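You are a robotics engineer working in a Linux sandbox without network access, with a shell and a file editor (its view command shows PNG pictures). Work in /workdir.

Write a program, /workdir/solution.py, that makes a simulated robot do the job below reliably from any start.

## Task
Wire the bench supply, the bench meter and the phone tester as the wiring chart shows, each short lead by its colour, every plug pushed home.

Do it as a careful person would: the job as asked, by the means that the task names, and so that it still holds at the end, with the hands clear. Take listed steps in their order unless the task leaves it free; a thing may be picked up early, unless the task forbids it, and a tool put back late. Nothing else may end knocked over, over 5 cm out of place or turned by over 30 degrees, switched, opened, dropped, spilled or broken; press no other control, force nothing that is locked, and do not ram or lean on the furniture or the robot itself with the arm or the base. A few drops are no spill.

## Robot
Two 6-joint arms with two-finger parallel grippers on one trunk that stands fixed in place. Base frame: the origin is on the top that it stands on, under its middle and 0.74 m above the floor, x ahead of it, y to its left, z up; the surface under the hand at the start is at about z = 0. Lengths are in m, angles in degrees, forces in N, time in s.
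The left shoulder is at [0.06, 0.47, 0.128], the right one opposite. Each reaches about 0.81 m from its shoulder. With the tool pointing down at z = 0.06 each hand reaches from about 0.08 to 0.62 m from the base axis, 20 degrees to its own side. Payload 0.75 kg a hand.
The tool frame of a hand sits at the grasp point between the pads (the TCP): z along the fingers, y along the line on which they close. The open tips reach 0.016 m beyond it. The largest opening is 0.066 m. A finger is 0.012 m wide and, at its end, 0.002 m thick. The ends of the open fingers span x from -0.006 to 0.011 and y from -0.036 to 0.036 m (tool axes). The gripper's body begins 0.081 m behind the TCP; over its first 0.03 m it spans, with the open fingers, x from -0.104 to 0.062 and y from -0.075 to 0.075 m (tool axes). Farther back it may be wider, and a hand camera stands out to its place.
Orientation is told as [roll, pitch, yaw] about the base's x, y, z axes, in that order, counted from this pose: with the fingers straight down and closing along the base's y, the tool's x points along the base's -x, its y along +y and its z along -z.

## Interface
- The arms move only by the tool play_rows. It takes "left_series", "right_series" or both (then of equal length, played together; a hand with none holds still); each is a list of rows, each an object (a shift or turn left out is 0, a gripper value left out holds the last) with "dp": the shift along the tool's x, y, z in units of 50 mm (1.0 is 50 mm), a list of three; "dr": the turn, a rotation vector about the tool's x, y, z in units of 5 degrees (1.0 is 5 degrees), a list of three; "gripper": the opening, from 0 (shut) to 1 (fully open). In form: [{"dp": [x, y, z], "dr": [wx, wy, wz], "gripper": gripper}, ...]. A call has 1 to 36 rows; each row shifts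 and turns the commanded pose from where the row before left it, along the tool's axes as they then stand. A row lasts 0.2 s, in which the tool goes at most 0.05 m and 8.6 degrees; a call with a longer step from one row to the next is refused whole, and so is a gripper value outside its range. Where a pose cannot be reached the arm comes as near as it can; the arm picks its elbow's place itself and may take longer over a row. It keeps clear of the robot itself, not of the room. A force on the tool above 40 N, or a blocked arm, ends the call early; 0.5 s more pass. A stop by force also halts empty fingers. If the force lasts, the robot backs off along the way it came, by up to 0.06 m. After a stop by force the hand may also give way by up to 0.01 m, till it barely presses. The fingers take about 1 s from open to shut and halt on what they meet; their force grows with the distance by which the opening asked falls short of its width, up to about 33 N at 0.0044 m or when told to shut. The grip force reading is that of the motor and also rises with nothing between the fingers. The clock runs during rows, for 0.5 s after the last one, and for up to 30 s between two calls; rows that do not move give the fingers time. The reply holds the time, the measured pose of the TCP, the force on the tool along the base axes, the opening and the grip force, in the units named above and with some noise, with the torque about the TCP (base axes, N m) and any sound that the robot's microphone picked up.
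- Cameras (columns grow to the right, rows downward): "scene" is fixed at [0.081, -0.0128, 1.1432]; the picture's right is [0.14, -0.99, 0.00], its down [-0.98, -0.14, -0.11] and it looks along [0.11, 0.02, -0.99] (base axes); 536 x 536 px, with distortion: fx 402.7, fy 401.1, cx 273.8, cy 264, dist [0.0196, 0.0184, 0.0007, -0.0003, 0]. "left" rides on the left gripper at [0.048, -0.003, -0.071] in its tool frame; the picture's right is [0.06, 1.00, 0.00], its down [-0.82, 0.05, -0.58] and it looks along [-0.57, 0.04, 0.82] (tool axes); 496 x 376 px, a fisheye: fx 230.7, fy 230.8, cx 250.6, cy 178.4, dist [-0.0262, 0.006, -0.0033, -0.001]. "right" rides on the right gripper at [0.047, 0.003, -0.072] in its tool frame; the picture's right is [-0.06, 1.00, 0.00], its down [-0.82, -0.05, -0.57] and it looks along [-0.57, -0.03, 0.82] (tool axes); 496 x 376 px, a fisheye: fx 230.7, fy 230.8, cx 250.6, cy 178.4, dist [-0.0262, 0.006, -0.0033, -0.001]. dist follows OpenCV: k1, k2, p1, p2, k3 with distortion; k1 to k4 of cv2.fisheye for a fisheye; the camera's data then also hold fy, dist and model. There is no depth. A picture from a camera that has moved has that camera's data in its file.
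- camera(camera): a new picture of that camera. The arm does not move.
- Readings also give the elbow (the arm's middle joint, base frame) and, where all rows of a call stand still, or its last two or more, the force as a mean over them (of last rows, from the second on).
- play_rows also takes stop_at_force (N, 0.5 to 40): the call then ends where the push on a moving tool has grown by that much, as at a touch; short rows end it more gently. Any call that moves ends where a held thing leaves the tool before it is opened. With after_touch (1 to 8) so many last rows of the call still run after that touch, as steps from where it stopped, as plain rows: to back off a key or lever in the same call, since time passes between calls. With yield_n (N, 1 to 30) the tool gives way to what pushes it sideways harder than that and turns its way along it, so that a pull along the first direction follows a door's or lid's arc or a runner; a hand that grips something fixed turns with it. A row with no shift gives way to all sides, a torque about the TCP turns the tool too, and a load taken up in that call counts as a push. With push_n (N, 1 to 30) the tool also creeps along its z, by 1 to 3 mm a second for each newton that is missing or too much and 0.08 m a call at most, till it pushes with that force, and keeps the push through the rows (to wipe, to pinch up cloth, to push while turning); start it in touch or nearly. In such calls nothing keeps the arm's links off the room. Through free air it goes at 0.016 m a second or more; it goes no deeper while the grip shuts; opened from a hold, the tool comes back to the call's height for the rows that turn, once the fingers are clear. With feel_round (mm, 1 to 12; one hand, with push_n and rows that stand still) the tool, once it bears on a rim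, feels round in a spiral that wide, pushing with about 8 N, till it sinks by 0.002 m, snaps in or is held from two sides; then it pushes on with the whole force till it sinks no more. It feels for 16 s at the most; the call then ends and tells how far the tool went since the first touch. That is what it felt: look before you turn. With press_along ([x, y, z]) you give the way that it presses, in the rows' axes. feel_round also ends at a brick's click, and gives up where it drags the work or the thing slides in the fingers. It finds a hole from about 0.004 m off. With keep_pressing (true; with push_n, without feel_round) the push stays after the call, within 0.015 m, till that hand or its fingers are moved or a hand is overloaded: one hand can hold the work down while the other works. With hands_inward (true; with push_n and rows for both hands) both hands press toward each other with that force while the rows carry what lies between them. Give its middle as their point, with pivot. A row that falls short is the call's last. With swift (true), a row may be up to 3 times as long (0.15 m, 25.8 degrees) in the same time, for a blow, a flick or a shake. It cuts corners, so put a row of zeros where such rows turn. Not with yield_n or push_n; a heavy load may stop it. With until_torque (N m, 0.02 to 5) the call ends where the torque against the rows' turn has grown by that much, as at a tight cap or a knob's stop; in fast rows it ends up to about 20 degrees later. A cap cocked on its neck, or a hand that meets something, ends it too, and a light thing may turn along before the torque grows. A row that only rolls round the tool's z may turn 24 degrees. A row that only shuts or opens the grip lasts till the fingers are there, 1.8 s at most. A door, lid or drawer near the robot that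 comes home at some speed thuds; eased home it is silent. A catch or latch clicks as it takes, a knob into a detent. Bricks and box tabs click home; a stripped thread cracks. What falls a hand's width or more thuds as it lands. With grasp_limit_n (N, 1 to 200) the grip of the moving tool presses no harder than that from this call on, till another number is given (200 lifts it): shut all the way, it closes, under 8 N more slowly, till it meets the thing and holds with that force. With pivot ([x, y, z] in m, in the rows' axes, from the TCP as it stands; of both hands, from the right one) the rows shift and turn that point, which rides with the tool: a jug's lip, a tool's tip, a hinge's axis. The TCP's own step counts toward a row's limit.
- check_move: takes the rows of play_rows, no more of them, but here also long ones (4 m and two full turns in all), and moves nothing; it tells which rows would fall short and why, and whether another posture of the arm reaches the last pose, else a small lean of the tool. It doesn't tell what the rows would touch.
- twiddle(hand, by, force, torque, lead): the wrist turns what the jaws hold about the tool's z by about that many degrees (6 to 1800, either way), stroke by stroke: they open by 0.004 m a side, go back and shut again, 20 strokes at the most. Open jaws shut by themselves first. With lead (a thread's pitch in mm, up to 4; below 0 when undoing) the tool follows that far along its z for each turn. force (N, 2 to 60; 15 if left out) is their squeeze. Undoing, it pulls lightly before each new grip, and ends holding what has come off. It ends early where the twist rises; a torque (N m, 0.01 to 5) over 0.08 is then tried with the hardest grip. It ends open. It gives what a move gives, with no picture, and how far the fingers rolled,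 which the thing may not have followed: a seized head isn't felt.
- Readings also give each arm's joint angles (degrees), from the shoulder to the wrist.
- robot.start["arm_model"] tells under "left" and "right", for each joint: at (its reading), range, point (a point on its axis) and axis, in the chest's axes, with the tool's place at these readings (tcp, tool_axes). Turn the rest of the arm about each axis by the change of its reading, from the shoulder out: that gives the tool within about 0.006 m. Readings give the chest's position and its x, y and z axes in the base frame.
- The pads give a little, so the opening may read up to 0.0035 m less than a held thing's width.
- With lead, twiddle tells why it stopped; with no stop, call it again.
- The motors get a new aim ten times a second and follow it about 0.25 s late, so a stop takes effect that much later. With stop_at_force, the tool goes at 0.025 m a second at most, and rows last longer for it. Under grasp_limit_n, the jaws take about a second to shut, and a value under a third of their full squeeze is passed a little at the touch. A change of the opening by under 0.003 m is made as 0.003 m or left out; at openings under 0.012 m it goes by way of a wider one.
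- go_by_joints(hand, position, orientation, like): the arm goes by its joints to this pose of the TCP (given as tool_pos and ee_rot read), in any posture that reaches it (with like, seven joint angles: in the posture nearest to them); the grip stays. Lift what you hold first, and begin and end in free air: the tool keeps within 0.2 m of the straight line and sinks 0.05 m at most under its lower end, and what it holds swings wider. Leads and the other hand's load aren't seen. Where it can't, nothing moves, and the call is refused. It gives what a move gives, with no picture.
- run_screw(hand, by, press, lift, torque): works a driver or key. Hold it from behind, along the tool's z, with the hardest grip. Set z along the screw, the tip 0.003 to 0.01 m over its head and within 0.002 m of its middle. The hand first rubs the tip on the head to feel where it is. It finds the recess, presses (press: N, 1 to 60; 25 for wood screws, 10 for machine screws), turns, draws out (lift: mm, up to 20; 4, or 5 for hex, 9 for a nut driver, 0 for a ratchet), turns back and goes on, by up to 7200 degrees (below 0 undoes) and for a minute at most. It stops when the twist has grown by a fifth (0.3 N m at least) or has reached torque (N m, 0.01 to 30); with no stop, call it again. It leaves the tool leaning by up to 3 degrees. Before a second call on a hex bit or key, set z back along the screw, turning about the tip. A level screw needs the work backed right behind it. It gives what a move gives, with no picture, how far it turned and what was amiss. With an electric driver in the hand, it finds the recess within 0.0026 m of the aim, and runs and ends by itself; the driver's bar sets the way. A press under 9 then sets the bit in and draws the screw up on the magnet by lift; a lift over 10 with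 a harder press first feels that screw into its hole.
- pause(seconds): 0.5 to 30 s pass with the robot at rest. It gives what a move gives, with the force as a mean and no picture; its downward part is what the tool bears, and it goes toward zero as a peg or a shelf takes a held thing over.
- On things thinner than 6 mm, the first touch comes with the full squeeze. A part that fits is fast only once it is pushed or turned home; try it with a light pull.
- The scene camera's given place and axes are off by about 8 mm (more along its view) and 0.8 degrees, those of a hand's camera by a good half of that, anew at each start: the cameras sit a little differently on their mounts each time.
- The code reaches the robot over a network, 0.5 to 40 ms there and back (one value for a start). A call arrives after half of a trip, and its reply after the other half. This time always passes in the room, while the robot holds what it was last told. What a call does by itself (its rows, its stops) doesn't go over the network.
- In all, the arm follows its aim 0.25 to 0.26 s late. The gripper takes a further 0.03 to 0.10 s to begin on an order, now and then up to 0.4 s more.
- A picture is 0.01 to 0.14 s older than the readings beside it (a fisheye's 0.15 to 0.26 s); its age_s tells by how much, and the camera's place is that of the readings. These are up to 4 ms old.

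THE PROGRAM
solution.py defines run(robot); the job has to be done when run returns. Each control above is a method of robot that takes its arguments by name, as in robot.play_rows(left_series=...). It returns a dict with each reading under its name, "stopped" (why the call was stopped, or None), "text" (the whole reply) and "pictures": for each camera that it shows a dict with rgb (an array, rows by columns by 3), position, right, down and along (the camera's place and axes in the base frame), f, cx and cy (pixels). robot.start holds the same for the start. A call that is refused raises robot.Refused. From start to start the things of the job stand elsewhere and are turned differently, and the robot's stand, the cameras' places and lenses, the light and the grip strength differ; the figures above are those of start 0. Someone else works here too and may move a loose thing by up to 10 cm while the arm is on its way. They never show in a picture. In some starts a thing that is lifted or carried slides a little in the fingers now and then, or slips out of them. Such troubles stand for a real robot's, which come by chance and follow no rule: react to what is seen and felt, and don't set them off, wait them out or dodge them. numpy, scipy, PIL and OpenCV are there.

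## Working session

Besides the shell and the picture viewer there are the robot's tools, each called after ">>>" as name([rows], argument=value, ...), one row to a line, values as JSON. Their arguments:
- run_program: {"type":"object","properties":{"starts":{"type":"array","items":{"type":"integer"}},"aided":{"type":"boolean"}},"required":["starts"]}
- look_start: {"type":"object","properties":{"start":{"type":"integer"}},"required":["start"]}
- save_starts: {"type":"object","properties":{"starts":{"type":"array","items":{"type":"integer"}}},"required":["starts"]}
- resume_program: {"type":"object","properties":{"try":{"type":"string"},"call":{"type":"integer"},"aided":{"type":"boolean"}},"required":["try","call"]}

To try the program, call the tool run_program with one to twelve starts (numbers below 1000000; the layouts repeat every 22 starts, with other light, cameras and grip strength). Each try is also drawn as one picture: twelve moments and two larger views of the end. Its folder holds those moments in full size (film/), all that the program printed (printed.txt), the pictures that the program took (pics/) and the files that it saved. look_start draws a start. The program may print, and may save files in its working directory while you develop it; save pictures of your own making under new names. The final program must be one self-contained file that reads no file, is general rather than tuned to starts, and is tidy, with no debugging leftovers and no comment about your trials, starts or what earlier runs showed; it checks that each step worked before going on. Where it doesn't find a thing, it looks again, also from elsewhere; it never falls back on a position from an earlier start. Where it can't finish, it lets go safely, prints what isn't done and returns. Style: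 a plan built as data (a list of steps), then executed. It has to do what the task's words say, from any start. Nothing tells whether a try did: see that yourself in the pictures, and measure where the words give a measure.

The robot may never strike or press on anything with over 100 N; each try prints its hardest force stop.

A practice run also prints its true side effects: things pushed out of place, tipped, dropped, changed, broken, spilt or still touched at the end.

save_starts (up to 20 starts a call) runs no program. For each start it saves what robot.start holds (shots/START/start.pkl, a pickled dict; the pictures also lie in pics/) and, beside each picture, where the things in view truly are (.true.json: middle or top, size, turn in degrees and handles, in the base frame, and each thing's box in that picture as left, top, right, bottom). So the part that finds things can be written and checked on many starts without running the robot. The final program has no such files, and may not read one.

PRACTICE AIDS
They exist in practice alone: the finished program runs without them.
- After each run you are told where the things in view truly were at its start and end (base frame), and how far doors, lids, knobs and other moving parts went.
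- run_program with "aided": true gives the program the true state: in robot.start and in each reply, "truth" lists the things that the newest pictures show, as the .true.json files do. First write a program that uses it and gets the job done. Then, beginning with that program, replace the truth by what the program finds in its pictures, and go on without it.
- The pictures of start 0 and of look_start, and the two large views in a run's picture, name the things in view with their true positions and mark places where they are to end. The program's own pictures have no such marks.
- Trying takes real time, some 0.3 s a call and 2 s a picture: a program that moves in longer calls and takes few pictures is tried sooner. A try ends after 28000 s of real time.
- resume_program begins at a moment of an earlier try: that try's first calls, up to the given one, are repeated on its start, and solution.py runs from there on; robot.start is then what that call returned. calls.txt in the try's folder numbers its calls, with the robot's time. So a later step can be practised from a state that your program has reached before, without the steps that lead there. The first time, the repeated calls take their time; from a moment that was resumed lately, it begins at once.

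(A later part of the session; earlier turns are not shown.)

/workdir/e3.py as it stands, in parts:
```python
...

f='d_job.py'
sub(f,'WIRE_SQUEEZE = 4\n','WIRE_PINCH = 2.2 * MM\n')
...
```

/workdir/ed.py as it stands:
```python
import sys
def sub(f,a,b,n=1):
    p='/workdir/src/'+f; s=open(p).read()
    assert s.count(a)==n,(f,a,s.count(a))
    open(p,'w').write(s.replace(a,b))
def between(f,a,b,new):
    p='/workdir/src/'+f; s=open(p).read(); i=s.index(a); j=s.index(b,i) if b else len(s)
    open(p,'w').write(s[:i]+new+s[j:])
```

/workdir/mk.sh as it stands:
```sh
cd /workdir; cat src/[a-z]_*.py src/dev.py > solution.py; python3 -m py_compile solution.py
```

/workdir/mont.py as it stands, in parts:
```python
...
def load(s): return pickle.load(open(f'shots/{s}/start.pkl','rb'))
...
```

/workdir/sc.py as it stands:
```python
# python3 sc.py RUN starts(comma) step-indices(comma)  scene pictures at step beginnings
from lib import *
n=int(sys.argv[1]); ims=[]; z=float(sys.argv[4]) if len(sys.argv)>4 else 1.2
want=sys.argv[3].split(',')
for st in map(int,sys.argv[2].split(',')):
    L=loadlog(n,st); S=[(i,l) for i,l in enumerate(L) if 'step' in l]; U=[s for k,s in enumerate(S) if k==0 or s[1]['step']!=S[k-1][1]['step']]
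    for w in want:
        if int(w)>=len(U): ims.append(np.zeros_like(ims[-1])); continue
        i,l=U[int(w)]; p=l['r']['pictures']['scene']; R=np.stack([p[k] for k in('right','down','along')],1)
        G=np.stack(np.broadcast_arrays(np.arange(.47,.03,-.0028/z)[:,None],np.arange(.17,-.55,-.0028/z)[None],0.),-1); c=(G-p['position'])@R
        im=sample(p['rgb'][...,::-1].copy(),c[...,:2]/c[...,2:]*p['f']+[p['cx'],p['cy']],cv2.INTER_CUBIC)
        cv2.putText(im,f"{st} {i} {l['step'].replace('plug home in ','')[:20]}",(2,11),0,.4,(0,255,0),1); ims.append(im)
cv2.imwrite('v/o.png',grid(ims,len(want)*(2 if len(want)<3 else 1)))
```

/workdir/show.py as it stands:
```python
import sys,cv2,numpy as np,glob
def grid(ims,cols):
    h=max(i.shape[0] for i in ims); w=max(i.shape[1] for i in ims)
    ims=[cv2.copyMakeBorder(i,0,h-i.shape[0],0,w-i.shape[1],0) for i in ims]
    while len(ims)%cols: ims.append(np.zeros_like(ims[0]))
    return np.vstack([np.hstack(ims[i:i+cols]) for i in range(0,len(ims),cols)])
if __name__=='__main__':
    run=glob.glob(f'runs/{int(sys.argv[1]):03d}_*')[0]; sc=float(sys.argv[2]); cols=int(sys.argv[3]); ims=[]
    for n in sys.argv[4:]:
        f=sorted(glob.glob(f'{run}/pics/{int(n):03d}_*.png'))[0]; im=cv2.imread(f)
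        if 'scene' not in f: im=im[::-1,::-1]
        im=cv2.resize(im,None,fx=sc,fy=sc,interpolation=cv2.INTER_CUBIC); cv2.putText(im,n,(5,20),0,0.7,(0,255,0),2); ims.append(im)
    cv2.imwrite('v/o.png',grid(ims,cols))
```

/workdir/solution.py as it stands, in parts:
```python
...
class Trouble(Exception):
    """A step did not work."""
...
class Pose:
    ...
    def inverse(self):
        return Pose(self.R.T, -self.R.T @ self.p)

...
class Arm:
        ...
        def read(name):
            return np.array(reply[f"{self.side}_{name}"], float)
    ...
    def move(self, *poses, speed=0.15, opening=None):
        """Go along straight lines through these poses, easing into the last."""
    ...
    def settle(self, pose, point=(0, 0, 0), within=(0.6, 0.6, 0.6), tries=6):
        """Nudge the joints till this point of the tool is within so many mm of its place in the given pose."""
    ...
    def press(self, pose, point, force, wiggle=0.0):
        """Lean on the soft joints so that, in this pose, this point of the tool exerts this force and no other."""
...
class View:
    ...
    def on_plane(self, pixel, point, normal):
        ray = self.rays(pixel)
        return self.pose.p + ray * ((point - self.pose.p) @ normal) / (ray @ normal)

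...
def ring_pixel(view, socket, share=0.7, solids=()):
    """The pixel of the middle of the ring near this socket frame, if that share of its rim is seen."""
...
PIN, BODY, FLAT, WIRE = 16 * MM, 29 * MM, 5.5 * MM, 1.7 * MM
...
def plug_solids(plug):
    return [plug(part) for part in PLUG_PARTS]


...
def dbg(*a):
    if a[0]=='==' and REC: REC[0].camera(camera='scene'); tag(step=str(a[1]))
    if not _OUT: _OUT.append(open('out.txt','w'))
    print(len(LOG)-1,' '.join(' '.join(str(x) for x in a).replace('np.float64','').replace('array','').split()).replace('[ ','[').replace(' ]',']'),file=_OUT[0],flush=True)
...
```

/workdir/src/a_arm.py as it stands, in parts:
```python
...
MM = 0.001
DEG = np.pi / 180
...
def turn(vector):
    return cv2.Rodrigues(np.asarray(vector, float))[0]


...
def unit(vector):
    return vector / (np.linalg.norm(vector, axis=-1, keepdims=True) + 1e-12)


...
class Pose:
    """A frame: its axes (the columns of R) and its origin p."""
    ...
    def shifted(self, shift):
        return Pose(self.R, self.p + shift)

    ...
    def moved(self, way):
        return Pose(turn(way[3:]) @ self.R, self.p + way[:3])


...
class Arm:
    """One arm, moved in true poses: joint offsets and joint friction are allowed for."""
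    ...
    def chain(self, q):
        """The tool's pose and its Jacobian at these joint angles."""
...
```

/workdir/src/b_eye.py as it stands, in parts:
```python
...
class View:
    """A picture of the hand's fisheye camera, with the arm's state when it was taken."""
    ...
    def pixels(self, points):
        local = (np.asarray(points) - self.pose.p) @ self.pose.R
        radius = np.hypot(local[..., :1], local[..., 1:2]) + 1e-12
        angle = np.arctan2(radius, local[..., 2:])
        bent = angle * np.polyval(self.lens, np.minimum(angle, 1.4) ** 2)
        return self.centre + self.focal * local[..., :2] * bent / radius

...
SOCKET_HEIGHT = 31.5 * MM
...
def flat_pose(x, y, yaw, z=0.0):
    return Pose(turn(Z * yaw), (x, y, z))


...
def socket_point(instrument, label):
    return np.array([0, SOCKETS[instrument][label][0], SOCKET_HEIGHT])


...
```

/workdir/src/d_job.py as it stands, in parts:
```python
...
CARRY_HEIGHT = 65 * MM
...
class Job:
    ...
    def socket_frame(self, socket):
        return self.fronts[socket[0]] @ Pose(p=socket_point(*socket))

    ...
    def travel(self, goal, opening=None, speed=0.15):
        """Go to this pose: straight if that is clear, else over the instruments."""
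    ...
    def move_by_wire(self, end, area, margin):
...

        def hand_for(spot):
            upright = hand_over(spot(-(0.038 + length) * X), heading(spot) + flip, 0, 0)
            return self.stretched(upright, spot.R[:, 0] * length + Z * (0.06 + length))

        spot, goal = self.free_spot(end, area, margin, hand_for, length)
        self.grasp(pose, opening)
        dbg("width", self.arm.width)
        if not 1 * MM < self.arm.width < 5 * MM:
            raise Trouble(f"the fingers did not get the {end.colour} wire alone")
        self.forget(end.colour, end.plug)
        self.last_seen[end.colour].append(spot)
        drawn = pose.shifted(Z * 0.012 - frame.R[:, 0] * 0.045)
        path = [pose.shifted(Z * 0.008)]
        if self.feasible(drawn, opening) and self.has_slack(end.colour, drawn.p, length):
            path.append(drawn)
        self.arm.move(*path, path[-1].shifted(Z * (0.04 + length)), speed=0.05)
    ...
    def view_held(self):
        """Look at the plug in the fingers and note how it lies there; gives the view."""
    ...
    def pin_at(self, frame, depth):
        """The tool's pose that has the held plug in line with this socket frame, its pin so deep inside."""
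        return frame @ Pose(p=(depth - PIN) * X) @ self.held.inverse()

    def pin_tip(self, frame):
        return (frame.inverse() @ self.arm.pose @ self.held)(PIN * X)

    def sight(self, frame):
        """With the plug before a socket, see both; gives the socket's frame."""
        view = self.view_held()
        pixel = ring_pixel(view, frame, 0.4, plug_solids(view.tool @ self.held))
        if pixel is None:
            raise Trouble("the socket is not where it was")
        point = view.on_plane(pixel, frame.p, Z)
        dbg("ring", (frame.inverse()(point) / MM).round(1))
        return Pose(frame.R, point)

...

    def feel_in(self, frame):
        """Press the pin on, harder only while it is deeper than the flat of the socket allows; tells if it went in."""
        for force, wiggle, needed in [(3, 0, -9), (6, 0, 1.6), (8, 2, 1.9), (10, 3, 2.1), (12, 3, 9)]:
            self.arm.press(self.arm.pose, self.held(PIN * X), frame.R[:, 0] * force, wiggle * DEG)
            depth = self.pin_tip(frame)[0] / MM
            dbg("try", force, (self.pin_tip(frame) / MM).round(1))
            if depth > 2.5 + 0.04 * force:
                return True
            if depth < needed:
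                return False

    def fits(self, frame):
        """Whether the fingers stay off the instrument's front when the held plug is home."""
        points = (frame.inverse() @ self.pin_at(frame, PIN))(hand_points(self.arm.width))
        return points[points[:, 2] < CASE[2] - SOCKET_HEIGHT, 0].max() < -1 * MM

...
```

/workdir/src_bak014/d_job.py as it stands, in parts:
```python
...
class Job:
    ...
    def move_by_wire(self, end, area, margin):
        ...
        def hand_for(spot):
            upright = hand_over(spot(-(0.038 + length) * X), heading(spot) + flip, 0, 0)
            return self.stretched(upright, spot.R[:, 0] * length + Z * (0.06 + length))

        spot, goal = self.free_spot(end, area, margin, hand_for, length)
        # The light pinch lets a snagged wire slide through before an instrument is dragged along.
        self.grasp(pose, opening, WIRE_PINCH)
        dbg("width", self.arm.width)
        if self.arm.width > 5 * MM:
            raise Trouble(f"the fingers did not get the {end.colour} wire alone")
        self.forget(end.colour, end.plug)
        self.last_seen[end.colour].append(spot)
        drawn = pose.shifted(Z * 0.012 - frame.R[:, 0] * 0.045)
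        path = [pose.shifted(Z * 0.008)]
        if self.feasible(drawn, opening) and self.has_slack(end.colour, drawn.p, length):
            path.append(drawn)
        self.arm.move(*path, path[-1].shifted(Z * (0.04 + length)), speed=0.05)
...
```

```bash
cd /workdir && cat > calz.py <<'E'
import os; os.environ['OMP_NUM_THREADS']='1'; os.environ['OPENBLAS_NUM_THREADS']='1'
from lib import *
from multiprocessing import Pool
R=pickle.load(open('caly.pkl','rb'))
QM=np.array([55,10,105,-15,60,60])*DEG
def mk(r):
    a=Arm.__new__(Arm); a.rest,a.axes,a.points=r['arm'][:3]; a.rest_tool=Pose(*r['arm'][3:]); v=View.__new__(View); v.focal,v.centre,v.lens=r['cam']; return a,v
def tau(a,q):
    f=Pose(); A=[];P=[]
    for ax,pt,an in zip(a.axes,a.points,q-a.rest):
        A.append(f.R@ax);P.append(f(pt)); Rr=turn(ax*an); f=f@Pose(Rr,pt-Rr@pt)
    t=f@a.rest_tool; ms=[(1,0.8,(P[1]+P[2])/2),(2,0.8,(P[2]+P[4])/2),(4,0.3,P[5]),(5,0.6,t([0,0,-.1]))]
    return np.array([sum(np.cross(p-P[j],-Z*9.8*m)@A[j] for k,m,p in ms if k>=j) for j in range(6)])
BASE=dict(off=np.array([0.4,.5,.5,1.5,1.5,3])*DEG,mount=np.r_[[4*MM]*3,[.8*DEG]*3])
def fit(r,G,sig=0.3,full=False):
    G={**BASE,**G}; a,v=mk(r); gm=Pose(*r['gm']); names=list(r['F']); sp=np.concatenate([np.asarray(s,float) for s in G.values()]); on=sp>0
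    idx=sorted({o[0] for o in r['obs']}); T={i:tau(a,r['Q'][i])-tau(a,QM) for i in idx+[s[1] for s in r['snaps']]}; f0,c0=v.focal.copy(),v.centre.copy(); P0=a.points.copy(); t0=a.rest_tool
    O={i:[o for o in r['obs'] if o[0]==i] for i in idx}
    def unpack(x):
        y=np.zeros(len(sp)); y[on]=x[:on.sum()]*sp[on]; p={};k=0
        for g,s in G.items(): p[g]=y[k:k+len(s)];k+=len(s)
        return p,{n:flat_pose(*(np.array(r['F'][n])+z*.005)) for n,z in zip(names,x[on.sum():].reshape(-1,3))}
    def cam(p,i):
        q=r['Q'][i]; d=q-QM; g=lambda k:p.get(k,0)
        qq=q+p['off']+g('gain')*d+g('quad')*d*d+g('flex')*T[i]+g('back')*r['D'][i]+g('s1')*np.sin(d)+g('c1')*(np.cos(d)-1)+g('s2')*np.sin(2*d)+g('c2')*(np.cos(2*d)-1)
        if 'len' in p:
            a.points=P0.copy(); u1=unit(P0[2]-P0[1])*p['len'][0]; u2=unit(P0[4]-P0[2])*p['len'][1]; u3=unit(P0[5]-P0[4])*p['len'][2]; a.points[2:]+=u1; a.points[4:]+=u2; a.rest_tool=t0.shifted(u1+u2+u3)
        t=a.chain(qq)[0]
        if 'base' in p: t=Pose(turn([*p['base'][:2],0]),[0,0,p['base'][2]])@t
        return t@gm.moved(p['mount'])
    def mis(x):
        p,F=unpack(x); out=[]
        if 'lens' in p: v.focal=f0*(1+p['lens'][0]); v.centre=c0+p['lens'][1:]
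        for i in idx:
            v.pose=cam(p,i); out.append(v.pixels([F[n](socket_point(n,l)) for _,n,l,_ in O[i]])-[o[3] for o in O[i]])
        rings=np.vstack(out); v.pose=gm.moved(p['mount'])
        return np.r_[rings.ravel()/sig,np.ravel([v.pixels(c)-px for c,px in r['tips']])/.6,x[:on.sum()]],rings
    x=least_squares(lambda x:mis(x)[0],np.zeros(on.sum()+9),max_nfev=6).x
    s=least_squares(lambda x:mis(x)[0],x,loss='soft_l1',f_scale=1.5,max_nfev=15); p,F=unpack(s.x)
    ev=s.cost+0.5*np.linalg.slogdet(s.jac.T@s.jac)[1]
    zs=[(cam(p,i)(pt)[2]-SOCKET_HEIGHT)/MM for so,i,pt,k in r['snaps']]
    return np.median(np.linalg.norm(mis(s.x)[1],axis=1)),ev,zs,p
def f2(a): return fit(*a)
def test(name,G,sig=.3,show=()):
    with Pool(2) as P: o=P.map(f2,[(r,G,sig) for r in R])
    z=np.concatenate([k[2] for k in o]); print(f'{name:14s} misfit {np.mean([k[0] for k in o]):.3f} ev {np.mean([k[1] for k in o]):.1f} z mean {z.mean():.2f} sd {z.std():.2f} max {z.max():.1f} min {z.min():.1f}',flush=True)
    for g in show:
        A=np.array([k[3][g] for k in o])/(MM if g=='len' else 1 if g=='lens' else DEG); print('   ',g,'mean',A.mean(0).round(2),'sd',A.std(0).round(2))
    return o
one=np.ones(6)
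if __name__=='__main__':
    test('base',{},show=['off'])
    test('gain',dict(gain=one*2*DEG),show=['gain'])
    test('flex',dict(flex=np.array([0,.5,.5,2,2,0])*DEG),show=['flex'])
    test('back',dict(back=one*.3*DEG),show=['back'])
    test('len',dict(len=[3*MM]*3),show=['len'])
    test('basetilt',dict(base=[.5*DEG,.5*DEG,3*MM]),show=['base'])
    test('lens',dict(lens=[.01,2,2]),show=['lens'])
E
time python3 calz.py
```

```text
base           misfit 0.207 ev 78.6 z mean 0.58 sd 1.04 max 5.2 min -3.6
    off mean [ 0.   -0.09  0.12  0.65  0.03 -0.11] sd [0.   0.34 0.32 2.18 1.17 2.09]
gain           misfit 0.169 ev 90.6 z mean 0.70 sd 1.00 max 4.9 min -3.0
    gain mean [-0.11 -0.13  0.01 -0.08 -0.1  -0.05] sd [0.13 0.2  0.08 0.1  0.1  0.06]
flex           misfit 0.156 ev 82.2 z mean 0.68 sd 1.00 max 5.0 min -3.0
    flex mean [ 0.   -0.01 -0.09  0.09  0.13  0.  ] sd [0.   0.02 0.06 0.19 0.21 0.  ]
back           misfit 0.180 ev 93.9 z mean 0.61 sd 1.02 max 5.0 min -3.8
    back mean [ 0.   -0.01 -0.01  0.   -0.01 -0.02] sd [0.01 0.01 0.01 0.01 0.02 0.02]
len            misfit 0.176 ev 78.5 z mean 0.52 sd 0.97 max 4.8 min -3.3
    len mean [-0.57  0.43  0.38] sd [0.35 0.78 0.55]
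basetilt       misfit 0.156 ev 73.9 z mean 0.46 sd 0.92 max 4.3 min -3.4
    base mean [ 0.14 -0.03 -0.01] sd [0.18 0.18 0.04]
lens           misfit 0.203 ev 81.2 z mean 0.62 sd 1.08 max 5.1 min -3.6
    lens mean [-0.    0.81  0.17] sd [0.   0.45 0.32]
real	0m43.934s
user	1m23.031s
sys	0m0.264s
```

```bash
cd /workdir && cat > dep.py <<'E'
import re,sys,glob,numpy as np
num=lambda s:[float(x) for x in re.findall(r'-?\d+\.?\d*',s)]
for d in sum([sorted(glob.glob(f'/workdir/runs/{int(n):03d}_*')) for n in sys.argv[1:]],[]):
    out={}; pend=None
    for l in open(d+'/out.txt'):
        w=l.split()
        if len(w)<2: continue
        if w[1]=='==': so=w[-2][0]+w[-1]
        if w[1]=='front':
            f=num(l)[1:4]
            if pend:
                off={'mA':20,'mCOM':-20}.get(so,{'+':35,'-':0,'ID':-35}.get(so[1:]))
                out[so]=(pend[0],pend[1]-(f[0]-fr[0]-off*np.radians(f[2]-fr[2])),pend[2]); pend=None
            fr=f
        if w[1]=='ring': ring=num(l)[1]; dp=-9
        if w[1]=='try' and num(l)[1]<7: dp=max(dp,num(l)[2])
        if w[1]=='push':
            n=num(l)
            if n[1]==5 and ring is not None: dp=max(dp,n[3]+16-ring)
            if 'snap' in l: pend=(dp,n[3]-ring,n[5])
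    print(d.split('start')[1].rjust(3),' | '.join(f'{k} {out[k][0]:4.1f} {out[k][1]:4.1f}' if k in out else k+' '*10 for k in 'mA mCOM s+ s- sID t+ t- tID'.split()))
E
python3 dep.py 14 15
```

```text
 12 mA  4.0 -1.1 | mCOM  8.8 -0.6 | s+  6.7 -1.5 | s-  6.2 -1.4 | sID  8.8  2.8 | t+  7.8 -1.1 | t-  4.0 -1.1 | tID  4.0 -0.3
 14 mA  4.9 -0.3 | mCOM  5.4 -1.0 | s+  4.7 -1.2 | s-  4.3 -1.5 | sID  6.3 -0.5 | t+  5.5 -1.0 | t-  7.5 -2.2 | tID  7.0 -1.8
 17 mA  7.9 -1.5 | mCOM  3.8 -0.9 | s+  5.3 -1.0 | s-  3.9 -0.5 | sID  4.9 -0.4 | t+  4.5 -0.8 | t-  6.0 -2.0 | tID  4.7 -2.0
  5 mA  5.6 -0.4 | mCOM 11.7  1.2 | s+  2.8  0.5 | s-  2.9 -1.1 | sID  3.9  0.8 | t+  2.8 -0.8 | t-  3.0 -0.8 | tID  5.4 -0.2
  6 mA  4.2 -0.6 | mCOM  4.7 -1.3 | s+  4.5 -1.5 | s-  4.2 -1.8 | sID  3.9 -0.7 | t+  3.3 -0.9 | t- 10.4 -0.9 | tID  7.3 -0.3
  8 mA  5.4 -0.8 | mCOM 10.3 -0.1 | s+  8.1  0.2 | s-  7.3 -1.7 | sID  9.2  1.1 | t+ 13.3 -0.3 | t-  7.0 -3.0 | tID 10.7  0.4
 70 mA  6.9  1.5 | mCOM  8.1  0.1 | s+  4.6  0.7 | s-  6.3 -2.2 | sID 10.3  0.2 | t+  8.0 -1.5 | t- 10.0 -2.7 | tID  8.7 -0.3
 71 mA  3.1 -0.7 | mCOM  5.3  0.7 | s+  3.5 -0.0 | s-  7.1 -3.9 | sID  4.7 -0.1 | t+  4.5 -3.0 | t-  4.3 -2.7 | tID  5.5  1.0
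 74 mA  4.8 -1.7 | mCOM  8.2  0.3 | s+  5.5 -0.6 | s-  7.3 -0.8 | sID  7.9 -0.1 | t+  8.1 -1.8 | t- 10.1 -1.2 | tID  5.7 -1.0
 75 mA 10.3  0.5 | mCOM  9.3  0.5 | s+  3.8 -0.7 | s-  4.8  0.0 | sID  5.5  0.1 | t+  8.7 -2.5 | t-  6.1 -3.6 | tID  5.5 -3.9
 76 mA  5.0 -0.8 | mCOM  5.8 -0.1 | s+  5.0  0.2 | s-  4.2 -1.5 | sID  6.8 -1.7 | t+  5.1 -0.5 | t-  5.6 -0.3 | tID  4.4 -1.1
 77 mA  3.6 -0.2 | mCOM  5.2 -0.4 | s+  5.6 -1.1 | s-  3.0 -0.3 | sID  3.3  0.4 | t+  4.2 -0.5 | t-  3.4  0.6 | tID  3.6  1.0
 79 mA  3.3 -0.1 | mCOM  6.8 -0.8 | s+  3.6 -0.4 | s-  3.3  0.9 | sID  5.1 -0.3 | t+  8.6 -2.7 | t-  4.4  1.9 | tID  7.0 -0.8
 81 mA  3.9 -1.0 | mCOM  4.3 -0.7 | s+  2.8 -0.2 | s-  3.6  4.2 | sID  3.9  0.1 | t+  3.8 -2.2 | t-  4.2  2.4 | tID  3.9 -0.1
 84 mA  5.2  0.8 | mCOM  6.0  1.4 | s+  3.2 -0.7 | s-  4.0 -1.5 | sID  4.3  0.0 | t+  3.6  0.4 | t-  4.7 -1.4 | tID  5.7 -1.4
 85 mA  4.9  2.8 | mCOM           | s+  4.5 -1.0 | s-  7.0 -1.4 | sID           | t+           | t-  6.0 -2.3 | tID          
 86 mA  5.1 -0.1 | mCOM  5.4 -0.6 | s+  7.1 -1.6 | s-  5.8  0.5 | sID  9.8 -1.3 | t+  6.7 -0.3 | t-  4.4 -1.4 | tID 11.3  0.0
 87 mA  5.5 -0.6 | mCOM  4.6 -0.8 | s+  6.3  0.5 | s-  8.5 -0.4 | sID  5.6 -0.1 | t+  4.8 -0.4 | t-  6.7 -2.4 | tID  4.9 -0.5
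```

```bash
cd /workdir && grep -h " width" runs/015_*/out.txt runs/013_*/out.txt runs/01[12]_*/out.txt| awk '{printf "%s ",$3}'; echo; awk '$1>=482 && $1<=705' runs/015_start86/out.txt | cut -c1-150; python3 sc.py 15 86 2,3,4,9,10,11,12,13 1.1
```

```text
0.002 0.002 0.0 0.0017 0.001 0.0013 0.002 0.0017 0.0015 0.002 0.0014 0.002 0.0018 0.0018 0.0019 0.0015 0.0011 0.0019 0.0011 0.0014 0.0012 0.0006 0.0004 0.0006 0.0009 0.0005 0.0006 0.0005 0.0006 0.0 0.0022 0.0025 0.0097 0.009 0.0094 0.0094 0.0091 0.0031 0.0027 0.003 0.003 0.0 0.0 0.0 0.0008 0.0 0.0 0.0025 0.0032 0.0154 0.003 0.0078 0.003 0.003 0.003 0.0033 0.0 0.0 0.0 0.0 0.0 0.0 0.0 0.0 0.0 0.003 0.0091 0.0027 0.0083 0.009 0.0127 0.0104 0.0056 0.0031 0.0043 0.0112 0.0019 0.0071 0.0031 0.0037 0.0031 0.0031 0.0031 0.0031 0.0096 0.0096 0.009 0.0081 0.004 width width width width width width width 
482 == blue plug home in tester ID
485 front tester [460.6 -357.2] -4.3
485 in socket ('tester', 'ID') 0.0 [0. 0. 0. 0. 0. 0.]
488 search blue [([0.342, -0.033], 30), ([0.359, -0.003], 11)]
491 wire blue 39 [9, 10, 11, 12]
494 wire blue 35 [13, 14]
494 pull blue 40 88 False
497 spot blue [0.342 -0.033] 30 to [0.349 -0.041] 0
510 grasp [0.1 0.8 0.6 -0.6 0.4 -0.]
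511 width 0.0012
520 search blue [([0.349, -0.054], -15), ([0.305, 0.003], 52)]
523 wire blue 39 []
526 wire blue 39 []
532 examine blue 2 0.99 [348.1 -54. 5.2 4. -0.6 -14.7]
532 grips 0 0.1
545 grasp [1.1 0.8 1.7 -0.9 0.5 -0.6]
548 held 0.91 [-0.1 0.1 -0. 0.1 0.2 -0.1]
551 held 0.94 [0.1 0.2 0.2 0.1 -0.5 -0.1]
551 ring [-0.4 -0. 0.]
559 settled [-1.1 0.3 0.2]
562 touch [2.8 -0. 0.5]
563 try 3 [5.4 0.2 -0.3]
564 push 5.0 0.0 [-6.7 0.6 -0.4 -0. -0.1 -1.9] [-11. -7. -1.]
565 push 4.0 0.0 [-6.1 1.1 -1. 0. 0.3 -2.] [-22. -8. 6.]
566 push 5.4 0.0 [-6. 1. -1.4 0. 0.6 -2.1] [-24. -9. 6.]
567 push 7.2 0.0 [-4.9 0.7 -1.5 -0. 0.4 -2.] [-19. -6. 5.]
568 push 8.1 0.0 [-4.8 0.7 -1.4 0. 0.5 -2.1] [-24. -9. 4.]
569 push 10.1 0.0 [-2.3 -0.6 -1.5 -0.3 0.4 -1.7] [-18. -8. 0.]
570 push 9.5 0.0 [-1.7 -0.9 -1.6 -0.3 0.4 -1.7] [-24. -9. 6.]
571 push 10.9 0.0 [-0.1 -1.3 -1.5 -0.4 0.4 -1.5] [-25. -10. 3.]
572 push 11.3 0.0 [0. -1.4 -1.5 -0.3 0.6 -1.5] [-30. -10. 6.]
573 push 11.5 2.0 [0.5 -1.3 -1.7 -0.5 0.9 -1.6] [-28. -8. 9.]
574 push 12.8 0.0 [0.5 -1.3 -1.7 -0.5 0.9 -1.6] [-31. -9. 8.]
575 push 12.9 3.0 [0.9 -1.4 -1.8 -0.6 1. -1.2] [-30. -9. 3.]
576 push 14.0 3.0 [1.9 -1.4 -1.7 -0.4 0.9 -1.4] [-28. -6. 9.]
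577 push 14.7 0.0 [1.9 -1.3 -1.7 -0.4 0.9 -1.4] [-35. -10. 5.]
578 push 13.2 2.0 [2.4 -1.3 -1.7 -0.6 0.9 -0.9] [-31. -9. 5.]
579 push 13.2 2.5 [3. -1.3 -1.7 -0.4 0.9 -1.] [-27. -7. 4.]
580 push 14.6 0.0 [3. -1.3 -1.8 -0.4 1. -1.3] [-37. -11. 6.]
581 push 13.1 2.0 [3.4 -1.4 -1.8 -0.6 1. -0.8] [-28. -8. 5.]
582 push 14.7 2.5 [3.9 -1.4 -1.7 -0.6 0.9 -0.6] [-29. -7. 8.]
583 push 14.9 0.0 [4. -1.4 -1.8 -0.5 1. -0.9] [-30. -7. 7.]
584 push 15.1 2.0 [4.6 -1.2 -1.8 -0.5 1. -0.5] [-32. -9. 5.]
585 push 14.1 0.0 [4.6 -1.3 -1.9 -0.4 1. -0.6] [-31. -8. 9.]
586 push 13.6 2.0 [5.1 -1.4 -1.8 -0.6 1. -0.4] [-31. -9. 1.]
587 push 13.1 0.0 [5.2 -1.5 -1.8 -0.5 1.1 -0.5] [-34. -10. 5.]
588 push 11.6 2.0 [5.5 -1.4 -1.9 -0.5 1.1 -0.3] [-26. -6. 9.]
589 push 13.3 2.5 [6. -1.3 -1.9 -0.4 1. -0.6] [-27. -7. 4.]
590 push 14.8 0.0 [6.2 -1.3 -1.8 -0.4 1. -0.7] [-33. -8. 2.]
591 push 13.8 2.0 [6.5 -1.2 -2. -0.4 1. -0.2] [-28. -6. 10.]
592 push 15.2 2.5 [7.5 -1.6 -1.8 -0.4 1. -0.5] [-29. -7. 5.]
593 push 16.0 0.0 [7.5 -1.6 -1.9 -0.4 1. -0.6] [-35. -8. 5.]
594 push 14.5 2.0 [7.9 -1.4 -1.8 -0.5 1. 0.1] [-30. -7. 9.]
595 push 14.7 2.5 [8.5 -1.4 -1.7 -0.5 1. -0.1] [-28. -8. 2.]
596 push 15.7 0.0 [8.5 -1.3 -1.8 -0.4 1. -0.2] [-35. -9. 3.]
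597 push 14.2 2.0 [8.9 -1.2 -1.9 -0.5 1. 0.2] [-29. -7. 5.]
598 push 15.5 2.5 [10.2 -1.3 -1.7 -0.5 0.9 0.5] [-31. -7. 5.]
599 push 15.1 0.0 [10.2 -1.3 -1.8 -0.5 0.9 0.5] [-36. -8. 8.]
600 TROUBLE stopped in row 5 (right hand): the force on the tool passed its limit at 40 N (the readings are from after the stop); the commanded pose i
604 == blue plug home in tester ID
610 front tester [464. -355.6] -0.7
610 in socket ('tester', 'ID') 1.0 [-5.2 0.1 0.1 2.1 -0.3 -1.5]
614 grasp [0.7 0.9 0.5 0.2 0.2 -0.]
616 push 5.0 0.0 [-5.1 0.1 0.1 -0.1 0.3 -1.6] [-17. -3. 3.]
617 push 6.9 0.0 [-5. 0. 0.1 -0.1 0.3 -1.6] [-17. -3. 1.]
618 push 8.8 0.0 [-4.9 0.1 0.1 -0.2 0.4 -1.6] [-18. -2. 4.]
619 push 10.8 0.0 [-4.9 0.1 0.1 -0.1 0.4 -1.7] [-19. -2. 0.]
620 push 12.7 0.0 [-4.7 0.2 0.2 -0. 0.5 -1.6] [-23. -2. 0.]
621 push 14.6 2.0 [-0.7 -0.3 0.5 -0.2 0.2 -1.1] [-15. -1. -4.] snap
628 front tester [463.8 -356.] -0.9
628 in socket ('tester', 'ID') 1.0 [-0.4 -0.4 0. 0. -0.1 -1.3]
629 == blue plug home in supply ID
632 front supply [465.2 -225.6] -1.3
632 in socket ('supply', 'ID') 0.0 [0. 0. 0. 0. 0. 0.]
635 search blue []
638 search blue []
641 search blue []
644 search blue []
647 search blue []
650 search blue []
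653 search blue [([0.302, -0.035], 83)]
656 wire blue 38 [3]
656 pull blue 21 72 False
659 spot blue [0.302 -0.035] 83 to [0.242 -0.401] -80
664 grasp [0.8 -0.8 0.4 0.4 0.1 -0.3]
665 width 0.0006
665 TROUBLE the fingers did not get the blue wire alone
669 == blue plug home in supply ID
672 front supply [464.8 -225.7] -1.1
672 in socket ('supply', 'ID') 0.0 [0. 0. 0. 0. 0. 0.]
675 search blue []
678 search blue []
681 search blue []
684 search blue []
687 search blue []
690 search blue [([0.301, -0.036], 82)]
693 wire blue 38 [2]
693 pull blue 21 76 False
696 spot blue [0.301 -0.036] 82 to [0.254 -0.425] -80
700 grasp [0.6 0.1 0.6 0.1 -0.1 0.]
701 width 0.0004
701 TROUBLE the fingers did not get the blue wire alone
705 == blue plug home in supply ID
```

View /workdir/runs/015_start86/film.png

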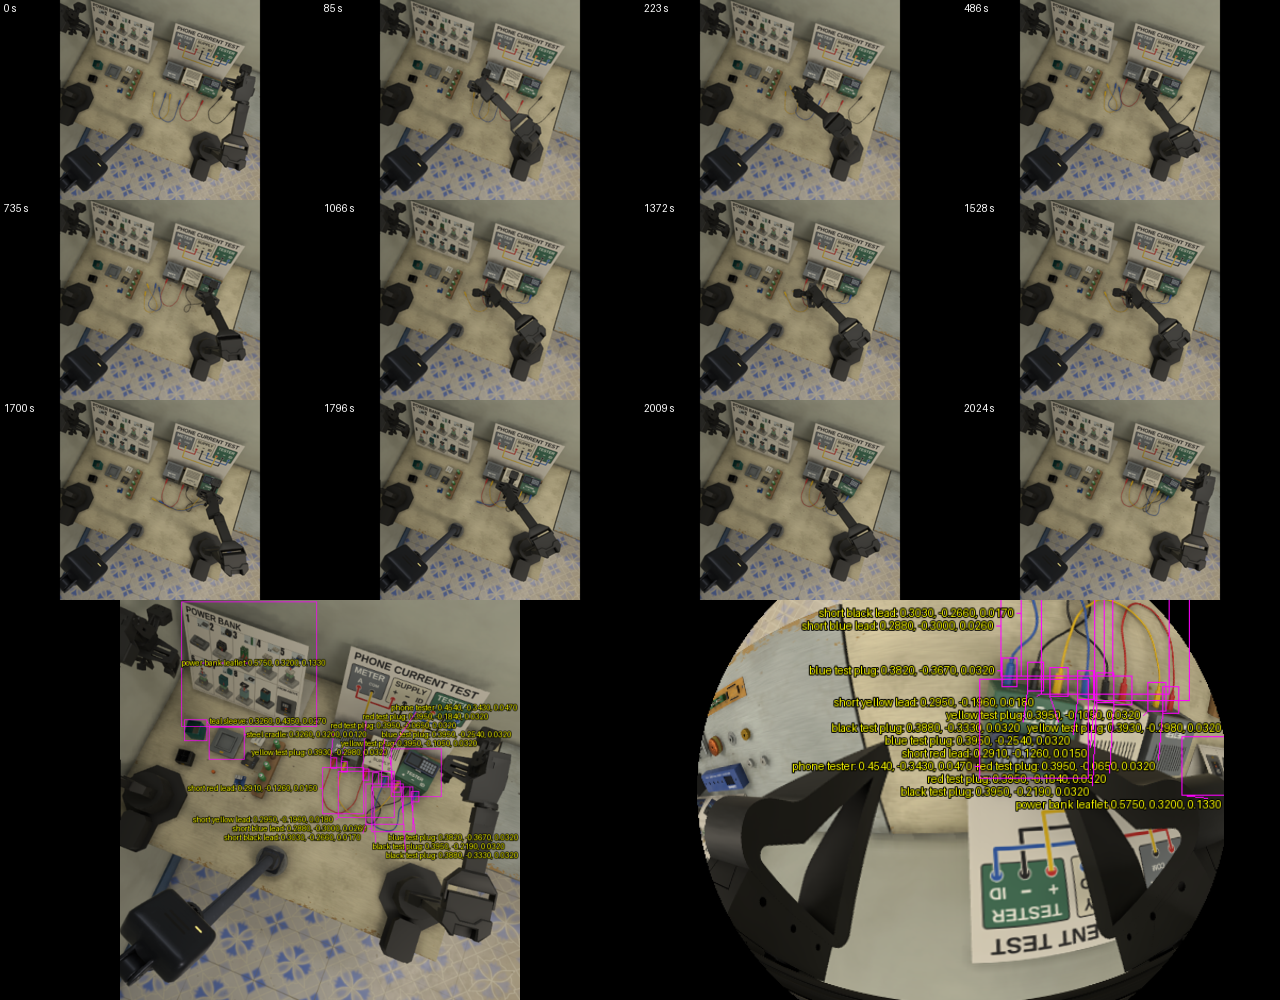

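```bash
cd /workdir && python3 - <<'E'
from ed import *
f='d_job.py'
sub(f,"if not 1 * MM < self.arm.width < 5 * MM:","if self.arm.width > 5 * MM:")
between(f,"    def sight(self, frame):","    def feel_in(self",'''    def sight(self, frame, sure=Z):
        """With the plug before a socket, see both; gives the socket's frame, kept as it is along the sure direction."""
        view = self.view_held()
        pixel = ring_pixel(view, frame, 0.4, plug_solids(view.tool @ self.held))
        if pixel is None:
            raise Trouble("the socket is not where it was")
        point = view.on_plane(pixel, frame.p, sure)
        dbg("ring", (frame.inverse()(point) / MM).round(1))
        return Pose(frame.R, point)

    def stand_before(self, frame):
        self.arm.move(self.pin_at(frame, -0.016), speed=0.05)
        self.arm.settle(self.pin_at(frame, -0.016), self.held(PIN * X), (3, 1, 1.5), 3)

    def touch_front(self, frame):
        """Touch the flat beside this socket with the pin, as one view does not tell its distance; gives its frame."""
        beside = frame @ Pose(p=6 * MM * Y)
        self.arm.move(self.pin_at(beside, -0.008), self.pin_at(beside, -0.002), speed=0.025)
        depth, stalls = self.pin_tip(frame)[0], 0
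        while stalls < 2:
            self.arm.press(self.pin_at(beside, depth), self.held(PIN * X), frame.R[:, 0] * (6 if stalls else 3.5))
            depth, before = self.pin_tip(frame)[0], depth
            dbg("probe", (self.pin_tip(frame) / MM).round(1), (self.arm.force @ frame.R).round())
            stalls = stalls + 1 if depth - before < 0.6 * MM else 0
            if depth > 9 * MM:
                raise Trouble("the pin does not meet the instrument where it was seen")
        frame = frame @ Pose(p=depth * X)
        self.stand_before(frame)
        return self.sight(frame, frame.R[:, 0])

    def enter(self, socket):
        """Bring the held plug to this socket and set its pin into the hole."""
        frame = self.socket_frame(socket)
        self.travel(self.pin_at(frame, -0.03).shifted(Z * (CARRY_HEIGHT - SOCKET_HEIGHT)), speed=0.08)
        self.stand_before(frame)
        frame = self.touch_front(self.sight(frame))
        for aside, up in [(0, 0), (0, 0.8), (0, -0.8), (0.9, 0), (-0.9, 0), (0, 1.7), (0, -1.7)]:
            aim, tip = frame @ Pose(p=(0, aside * MM, (up + 0.2) * MM)), self.held(PIN * X)
            if not self.fits(frame):
                raise Trouble("the plug lies badly in the fingers")
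            self.arm.move(self.pin_at(aim, -2.5 * MM), speed=0.025)
            for _ in range(2):
                self.arm.settle(self.pin_at(aim, -1.5 * MM), tip, (0.9, 0.35, 0.35), 8)
                dbg("settled", (self.pin_tip(frame) / MM).round(1))
                self.arm.settle(self.pin_at(aim, 2 * MM), tip, (1.2, 0.4, 0.4), 5)
                dbg("touch", (self.pin_tip(frame) / MM).round(1))
                if self.feel_in(frame):
                    return
            self.stand_before(frame)
            frame = self.sight(frame)
        raise Trouble("the pin does not find the hole")

''')
E
sh mk.sh; python3 -c "import ast;ast.parse(open('solution.py').read())"; grep -B3 "lies badly" runs/01[345]_*/out.txt | cut -c1-120
```

```text
runs/015_start85/out.txt-442 held 0.62 [-1.4 -0.2 1.1 -0.2 -4.6 -0.9]
runs/015_start85/out.txt-445 held 0.69 [-1.5 -0.2 1.1 0.1 -4.4 -1.]
runs/015_start85/out.txt-445 ring [1.2 -0.4 0.]
runs/015_start85/out.txt:445 TROUBLE the plug lies badly in the fingers
```

>>> run_program(starts=[85,5,6,75,81,8], aided=true)

```text
start 85: the program ran to its end; ended at 1771 s after 1079 calls; force stops 1, the hardest at 40 N; side effects: none; picture: runs/017_start85/film.png
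truly, at the start (base frame, m): short yellow lead middle [0.21, -0.003, 0.003]; yellow test plug middle [0.327, 0.021, 0.006], turned -105.0 degrees; yellow test plug middle [0.298, -0.087, 0.006], turned -108.0 degrees; short blue lead middle [0.203, -0.06, 0.003]; blue test plug middle [0.317, -0.021, 0.006], turned -99.0 degrees; blue test plug middle [0.3, -0.132, 0.006], turned -99.0 degrees; short red lead middle [0.197, -0.195, 0.003]; red test plug middle [0.317, -0.187, 0.006], turned -114.0 degrees; red test plug middle [0.272, -0.29, 0.006], turned -114.0 degrees; short black lead middle [0.211, -0.281, 0.003]; black test plug middle [0.326, -0.244, 0.006], turned -100.0 degrees; black test plug middle [0.307, -0.355, 0.006], turned -100.0 degrees; teal sleeve middle [0.326, 0.485, 0.027], turned -78.0 degrees; black cell shell middle [0.221, 0.48, 0.018], turned -82.0 degrees; steel cradle middle [0.326, 0.37, 0.012], turned -90.0 degrees; orange button middle [0.211, 0.37, 0.006], turned -90.0 degrees
truly, at the end (base frame, m): short yellow lead middle [0.357, -0.122, 0.031]; yellow test plug middle [0.395, -0.059, 0.032], turned -90.0 degrees; yellow test plug middle [0.393, -0.249, 0.032], turned -101.0 degrees; short blue lead middle [0.284, -0.249, 0.023]; blue test plug middle [0.395, -0.206, 0.032], turned -90.0 degrees; blue test plug middle [0.382, -0.319, 0.032], turned 80.0 degrees; short red lead middle [0.291, -0.076, 0.016]; red test plug middle [0.395, -0.019, 0.032], turned -90.0 degrees; red test plug middle [0.395, -0.136, 0.032], turned -90.0 degrees; short black lead middle [0.286, -0.22, 0.016]; black test plug middle [0.395, -0.171, 0.032], turned -90.0 degrees; black test plug middle [0.387, -0.284, 0.032], turned -100.0 degrees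; teal sleeve middle [0.326, 0.485, 0.027], turned -78.0 degrees; black cell shell middle [0.221, 0.48, 0.018], turned -82.0 degrees; steel cradle middle [0.326, 0.37, 0.012], turned -90.0 degrees; orange button middle [0.211, 0.37, 0.006], turned -90.0 degrees
All four leads are wired as the chart shows, with every plug home.

start 5: the program ran to its end; ended at 1516 s after 994 calls; force stops 0; side effects: none; picture: runs/017_start5/film.png
truly, at the start (base frame, m): short yellow lead middle [0.206, 0.006, 0.003]; yellow test plug middle [0.32, 0.046, 0.006], turned -98.0 degrees; yellow test plug middle [0.303, -0.065, 0.006], turned -98.0 degrees; short blue lead middle [0.237, -0.171, 0.003]; blue test plug middle [0.342, -0.112, 0.006], turned -88.0 degrees; blue test plug middle [0.346, -0.224, 0.006], turned -89.0 degrees; short red lead middle [0.225, -0.23, 0.003]; red test plug middle [0.338, -0.185, 0.006], turned -96.0 degrees; red test plug middle [0.325, -0.297, 0.006], turned -96.0 degrees; short black lead middle [0.11, -0.26, 0.003]; black test plug middle [0.23, -0.253, 0.006], turned -114.0 degrees; black test plug middle [0.184, -0.356, 0.006], turned -115.0 degrees; teal sleeve middle [0.326, 0.485, 0.027], turned -78.0 degrees; power bank leaflet middle [0.575, 0.37, 0.133], turned -90.0 degrees; phone tester middle [0.461, -0.305, 0.047], turned -90.0 degrees; steel cradle middle [0.326, 0.37, 0.012], turned -90.0 degrees
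truly, at the end (base frame, m): short yellow lead middle [0.3, -0.164, 0.02]; yellow test plug middle [0.395, -0.056, 0.032], turned -89.0 degrees; yellow test plug middle [0.395, -0.271, 0.032], turned -90.0 degrees; short blue lead middle [0.292, -0.276, 0.021]; blue test plug middle [0.395, -0.205, 0.032], turned -90.0 degrees; blue test plug middle [0.395, -0.341, 0.032], turned 90.0 degrees; short red lead middle [0.29, -0.077, 0.015]; red test plug middle [0.395, -0.016, 0.032], turned -90.0 degrees; red test plug middle [0.395, -0.135, 0.032], turned -90.0 degrees; short black lead middle [0.292, -0.239, 0.015]; black test plug middle [0.395, -0.17, 0.032], turned -90.0 degrees; black test plug middle [0.395, -0.306, 0.032], turned -90.0 degrees; teal sleeve middle [0.326, 0.485, 0.027], turned -78.0 degrees; power bank leaflet middle [0.575, 0.37, 0.133], turned -90.0 degrees; phone tester middle [0.462, -0.306, 0.047], turned -90.0 degrees; steel cradle middle [0.326, 0.37, 0.012], turned -90.0 degrees
All four leads are wired as the chart shows, with every plug home.

start 6: the program ran to its end; ended at 1393 s after 926 calls; force stops 0; side effects: none; picture: runs/017_start6/film.png
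truly, at the start (base frame, m): short yellow lead middle [0.128, -0.011, 0.003]; yellow test plug middle [0.229, 0.054, 0.006], turned -85.0 degrees; yellow test plug middle [0.239, -0.058, 0.006], turned -85.0 degrees; short blue lead middle [0.185, -0.133, 0.003]; blue test plug middle [0.304, -0.123, 0.006], turned -113.0 degrees; blue test plug middle [0.26, -0.232, 0.006], turned -113.0 degrees; short red lead middle [0.174, -0.252, 0.003]; red test plug middle [0.25, -0.16, 0.006], turned -69.0 degrees; red test plug middle [0.299, -0.276, 0.006], turned -77.0 degrees; short black lead middle [0.241, -0.455, 0.003]; black test plug middle [0.318, -0.363, 0.006], turned -67.0 degrees; black test plug middle [0.361, -0.466, 0.006], turned -67.0 degrees; teal sleeve middle [0.326, 0.485, 0.027], turned -78.0 degrees; steel cradle middle [0.326, 0.37, 0.012], turned -90.0 degrees; power bank leaflet middle [0.575, 0.37, 0.133], turned -90.0 degrees; black cell shell middle [0.221, 0.48, 0.018], turned -82.0 degrees
truly, at the end (base frame, m): short yellow lead middle [0.304, -0.168, 0.02]; yellow test plug middle [0.395, -0.051, 0.032], turned -90.0 degrees; yellow test plug middle [0.395, -0.284, 0.032], turned -90.0 degrees; short blue lead middle [0.296, -0.263, 0.014]; blue test plug middle [0.395, -0.201, 0.032], turned -90.0 degrees; blue test plug middle [0.395, -0.355, 0.032], turned -90.0 degrees; short red lead middle [0.291, -0.076, 0.016]; red test plug middle [0.395, -0.011, 0.032], turned -90.0 degrees; red test plug middle [0.395, -0.131, 0.032], turned -90.0 degrees; short black lead middle [0.293, -0.238, 0.015]; black test plug middle [0.395, -0.166, 0.032], turned -90.0 degrees; black test plug middle [0.395, -0.32, 0.032], turned -90.0 degrees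; teal sleeve middle [0.326, 0.485, 0.027], turned -78.0 degrees; steel cradle middle [0.326, 0.37, 0.012], turned -90.0 degrees; power bank leaflet middle [0.575, 0.37, 0.133], turned -90.0 degrees; black cell shell middle [0.221, 0.48, 0.018], turned -82.0 degrees
All four leads are wired as the chart shows, with every plug home.

start 75: the program ran to its end; ended at 1121 s after 766 calls; force stops 0; side effects: none; picture: runs/017_start75/film.png
truly, at the start (base frame, m): short yellow lead middle [0.175, 0.086, 0.003]; yellow test plug middle [0.281, 0.143, 0.006], turned -89.0 degrees; yellow test plug middle [0.283, 0.031, 0.006], turned -89.0 degrees; short blue lead middle [0.202, -0.105, 0.003]; blue test plug middle [0.282, -0.012, 0.006], turned -68.0 degrees; blue test plug middle [0.319, -0.116, 0.006], turned -68.0 degrees; short red lead middle [0.187, -0.219, 0.004]; red test plug middle [0.299, -0.186, 0.006], turned -101.0 degrees; red test plug middle [0.285, -0.29, 0.006], turned -99.0 degrees; short black lead middle [0.248, -0.438, 0.003]; black test plug middle [0.314, -0.338, 0.006], turned -61.0 degrees; black test plug middle [0.369, -0.436, 0.006], turned -61.0 degrees; teal sleeve middle [0.326, 0.485, 0.027], turned -78.0 degrees; black cell shell middle [0.221, 0.48, 0.018], turned -82.0 degrees; steel cradle middle [0.326, 0.37, 0.012], turned -90.0 degrees; phone tester middle [0.461, -0.305, 0.047], turned -90.0 degrees
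truly, at the end (base frame, m): short yellow lead middle [0.302, -0.158, 0.021]; yellow test plug middle [0.395, -0.044, 0.032], turned -89.0 degrees; yellow test plug middle [0.395, -0.27, 0.032], turned -90.0 degrees; short blue lead middle [0.292, -0.269, 0.015]; blue test plug middle [0.395, -0.205, 0.032], turned -90.0 degrees; blue test plug middle [0.395, -0.34, 0.032], turned -90.0 degrees; short red lead middle [0.291, -0.07, 0.015]; red test plug middle [0.395, -0.004, 0.032], turned -90.0 degrees; red test plug middle [0.395, -0.135, 0.032], turned -90.0 degrees; short black lead middle [0.291, -0.237, 0.016]; black test plug middle [0.395, -0.17, 0.032], turned -90.0 degrees; black test plug middle [0.395, -0.305, 0.032], turned -90.0 degrees; teal sleeve middle [0.326, 0.485, 0.027], turned -78.0 degrees; black cell shell middle [0.221, 0.48, 0.018], turned -82.0 degrees; steel cradle middle [0.326, 0.37, 0.012], turned -90.0 degrees; phone tester middle [0.462, -0.305, 0.047], turned -90.0 degrees
All four leads are wired as the chart shows, with every plug home.

start 81: the program ran to its end; ended at 1970 s after 1323 calls; force stops 0; side effects: none; picture: runs/017_start81/film.png
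truly, at the start (base frame, m): short yellow lead middle [0.176, -0.049, 0.003]; yellow test plug middle [0.268, 0.028, 0.006], turned -79.0 degrees; yellow test plug middle [0.292, -0.082, 0.006], turned -79.0 degrees; short blue lead middle [0.222, -0.083, 0.003]; blue test plug middle [0.334, -0.04, 0.006], turned -96.0 degrees; blue test plug middle [0.322, -0.151, 0.006], turned -96.0 degrees; short red lead middle [0.201, -0.212, 0.003]; red test plug middle [0.327, -0.186, 0.006], turned -101.0 degrees; red test plug middle [0.281, -0.293, 0.006], turned -104.0 degrees; short black lead middle [0.167, -0.309, 0.003]; black test plug middle [0.256, -0.225, 0.006], turned -76.0 degrees; black test plug middle [0.283, -0.335, 0.006], turned -76.0 degrees; teal sleeve middle [0.326, 0.485, 0.027], turned -78.0 degrees; black cell shell middle [0.221, 0.48, 0.018], turned -82.0 degrees; steel cradle middle [0.326, 0.37, 0.012], turned -90.0 degrees; orange button middle [0.211, 0.37, 0.006], turned -90.0 degrees
truly, at the end (base frame, m): short yellow lead middle [0.295, -0.189, 0.026]; yellow test plug middle [0.39, -0.076, 0.032], turned -79.0 degrees; yellow test plug middle [0.395, -0.286, 0.032], turned -91.0 degrees; short blue lead middle [0.294, -0.274, 0.02]; blue test plug middle [0.394, -0.205, 0.032], turned 48.0 degrees; blue test plug middle [0.394, -0.356, 0.032], turned -90.0 degrees; short red lead middle [0.299, -0.12, 0.036]; red test plug middle [0.382, -0.037, 0.032], turned -79.0 degrees; red test plug middle [0.395, -0.135, 0.032], turned 90.0 degrees; short black lead middle [0.293, -0.242, 0.015]; black test plug middle [0.395, -0.17, 0.032], turned -90.0 degrees; black test plug middle [0.395, -0.321, 0.032], turned -90.0 degrees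; teal sleeve middle [0.326, 0.485, 0.027], turned -78.0 degrees; black cell shell middle [0.221, 0.48, 0.018], turned -82.0 degrees; steel cradle middle [0.326, 0.37, 0.012], turned -90.0 degrees; orange button middle [0.211, 0.37, 0.006], turned -90.0 degrees
All four leads are wired as the chart shows, with every plug home.

start 8: the program ran to its end; ended at 1805 s after 1192 calls; force stops 0; side effects: none; picture: runs/017_start8/film.png
truly, at the start (base frame, m): short yellow lead middle [0.16, -0.071, 0.003]; yellow test plug middle [0.23, 0.024, 0.006], turned -67.0 degrees; yellow test plug middle [0.283, -0.075, 0.006], turned -67.0 degrees; short blue lead middle [0.176, -0.06, 0.004]; blue test plug middle [0.305, -0.008, 0.006], turned -89.0 degrees; blue test plug middle [0.255, -0.145, 0.006], turned -102.0 degrees; short red lead middle [0.202, -0.204, 0.003]; red test plug middle [0.317, -0.17, 0.006], turned -101.0 degrees; red test plug middle [0.295, -0.28, 0.006], turned -101.0 degrees; short black lead middle [0.245, -0.461, 0.003]; black test plug middle [0.342, -0.39, 0.006], turned -81.0 degrees; black test plug middle [0.359, -0.5, 0.006], turned -81.0 degrees; teal sleeve middle [0.326, 0.485, 0.027], turned -78.0 degrees; phone tester middle [0.461, -0.305, 0.047], turned -90.0 degrees; power bank leaflet middle [0.575, 0.37, 0.133], turned -90.0 degrees; steel cradle middle [0.326, 0.37, 0.012], turned -90.0 degrees
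truly, at the end (base frame, m): short yellow lead middle [0.298, -0.164, 0.025]; yellow test plug middle [0.394, -0.062, 0.032], turned -87.0 degrees; yellow test plug middle [0.394, -0.274, 0.032], turned 91.0 degrees; short blue lead middle [0.299, -0.246, 0.022]; blue test plug middle [0.394, -0.204, 0.032], turned -90.0 degrees; blue test plug middle [0.395, -0.344, 0.032], turned -89.0 degrees; short red lead middle [0.289, -0.079, 0.016]; red test plug middle [0.393, -0.022, 0.032], turned -88.0 degrees; red test plug middle [0.395, -0.134, 0.032], turned -90.0 degrees; short black lead middle [0.291, -0.239, 0.015]; black test plug middle [0.395, -0.169, 0.032], turned -90.0 degrees; black test plug middle [0.394, -0.309, 0.032], turned -89.0 degrees; teal sleeve middle [0.326, 0.485, 0.027], turned -78.0 degrees; phone tester middle [0.461, -0.308, 0.047], turned -89.0 degrees; power bank leaflet middle [0.575, 0.37, 0.133], turned -90.0 degrees; steel cradle middle [0.326, 0.37, 0.012], turned -90.0 degrees
All four leads are wired as the chart shows, with every plug home.
```

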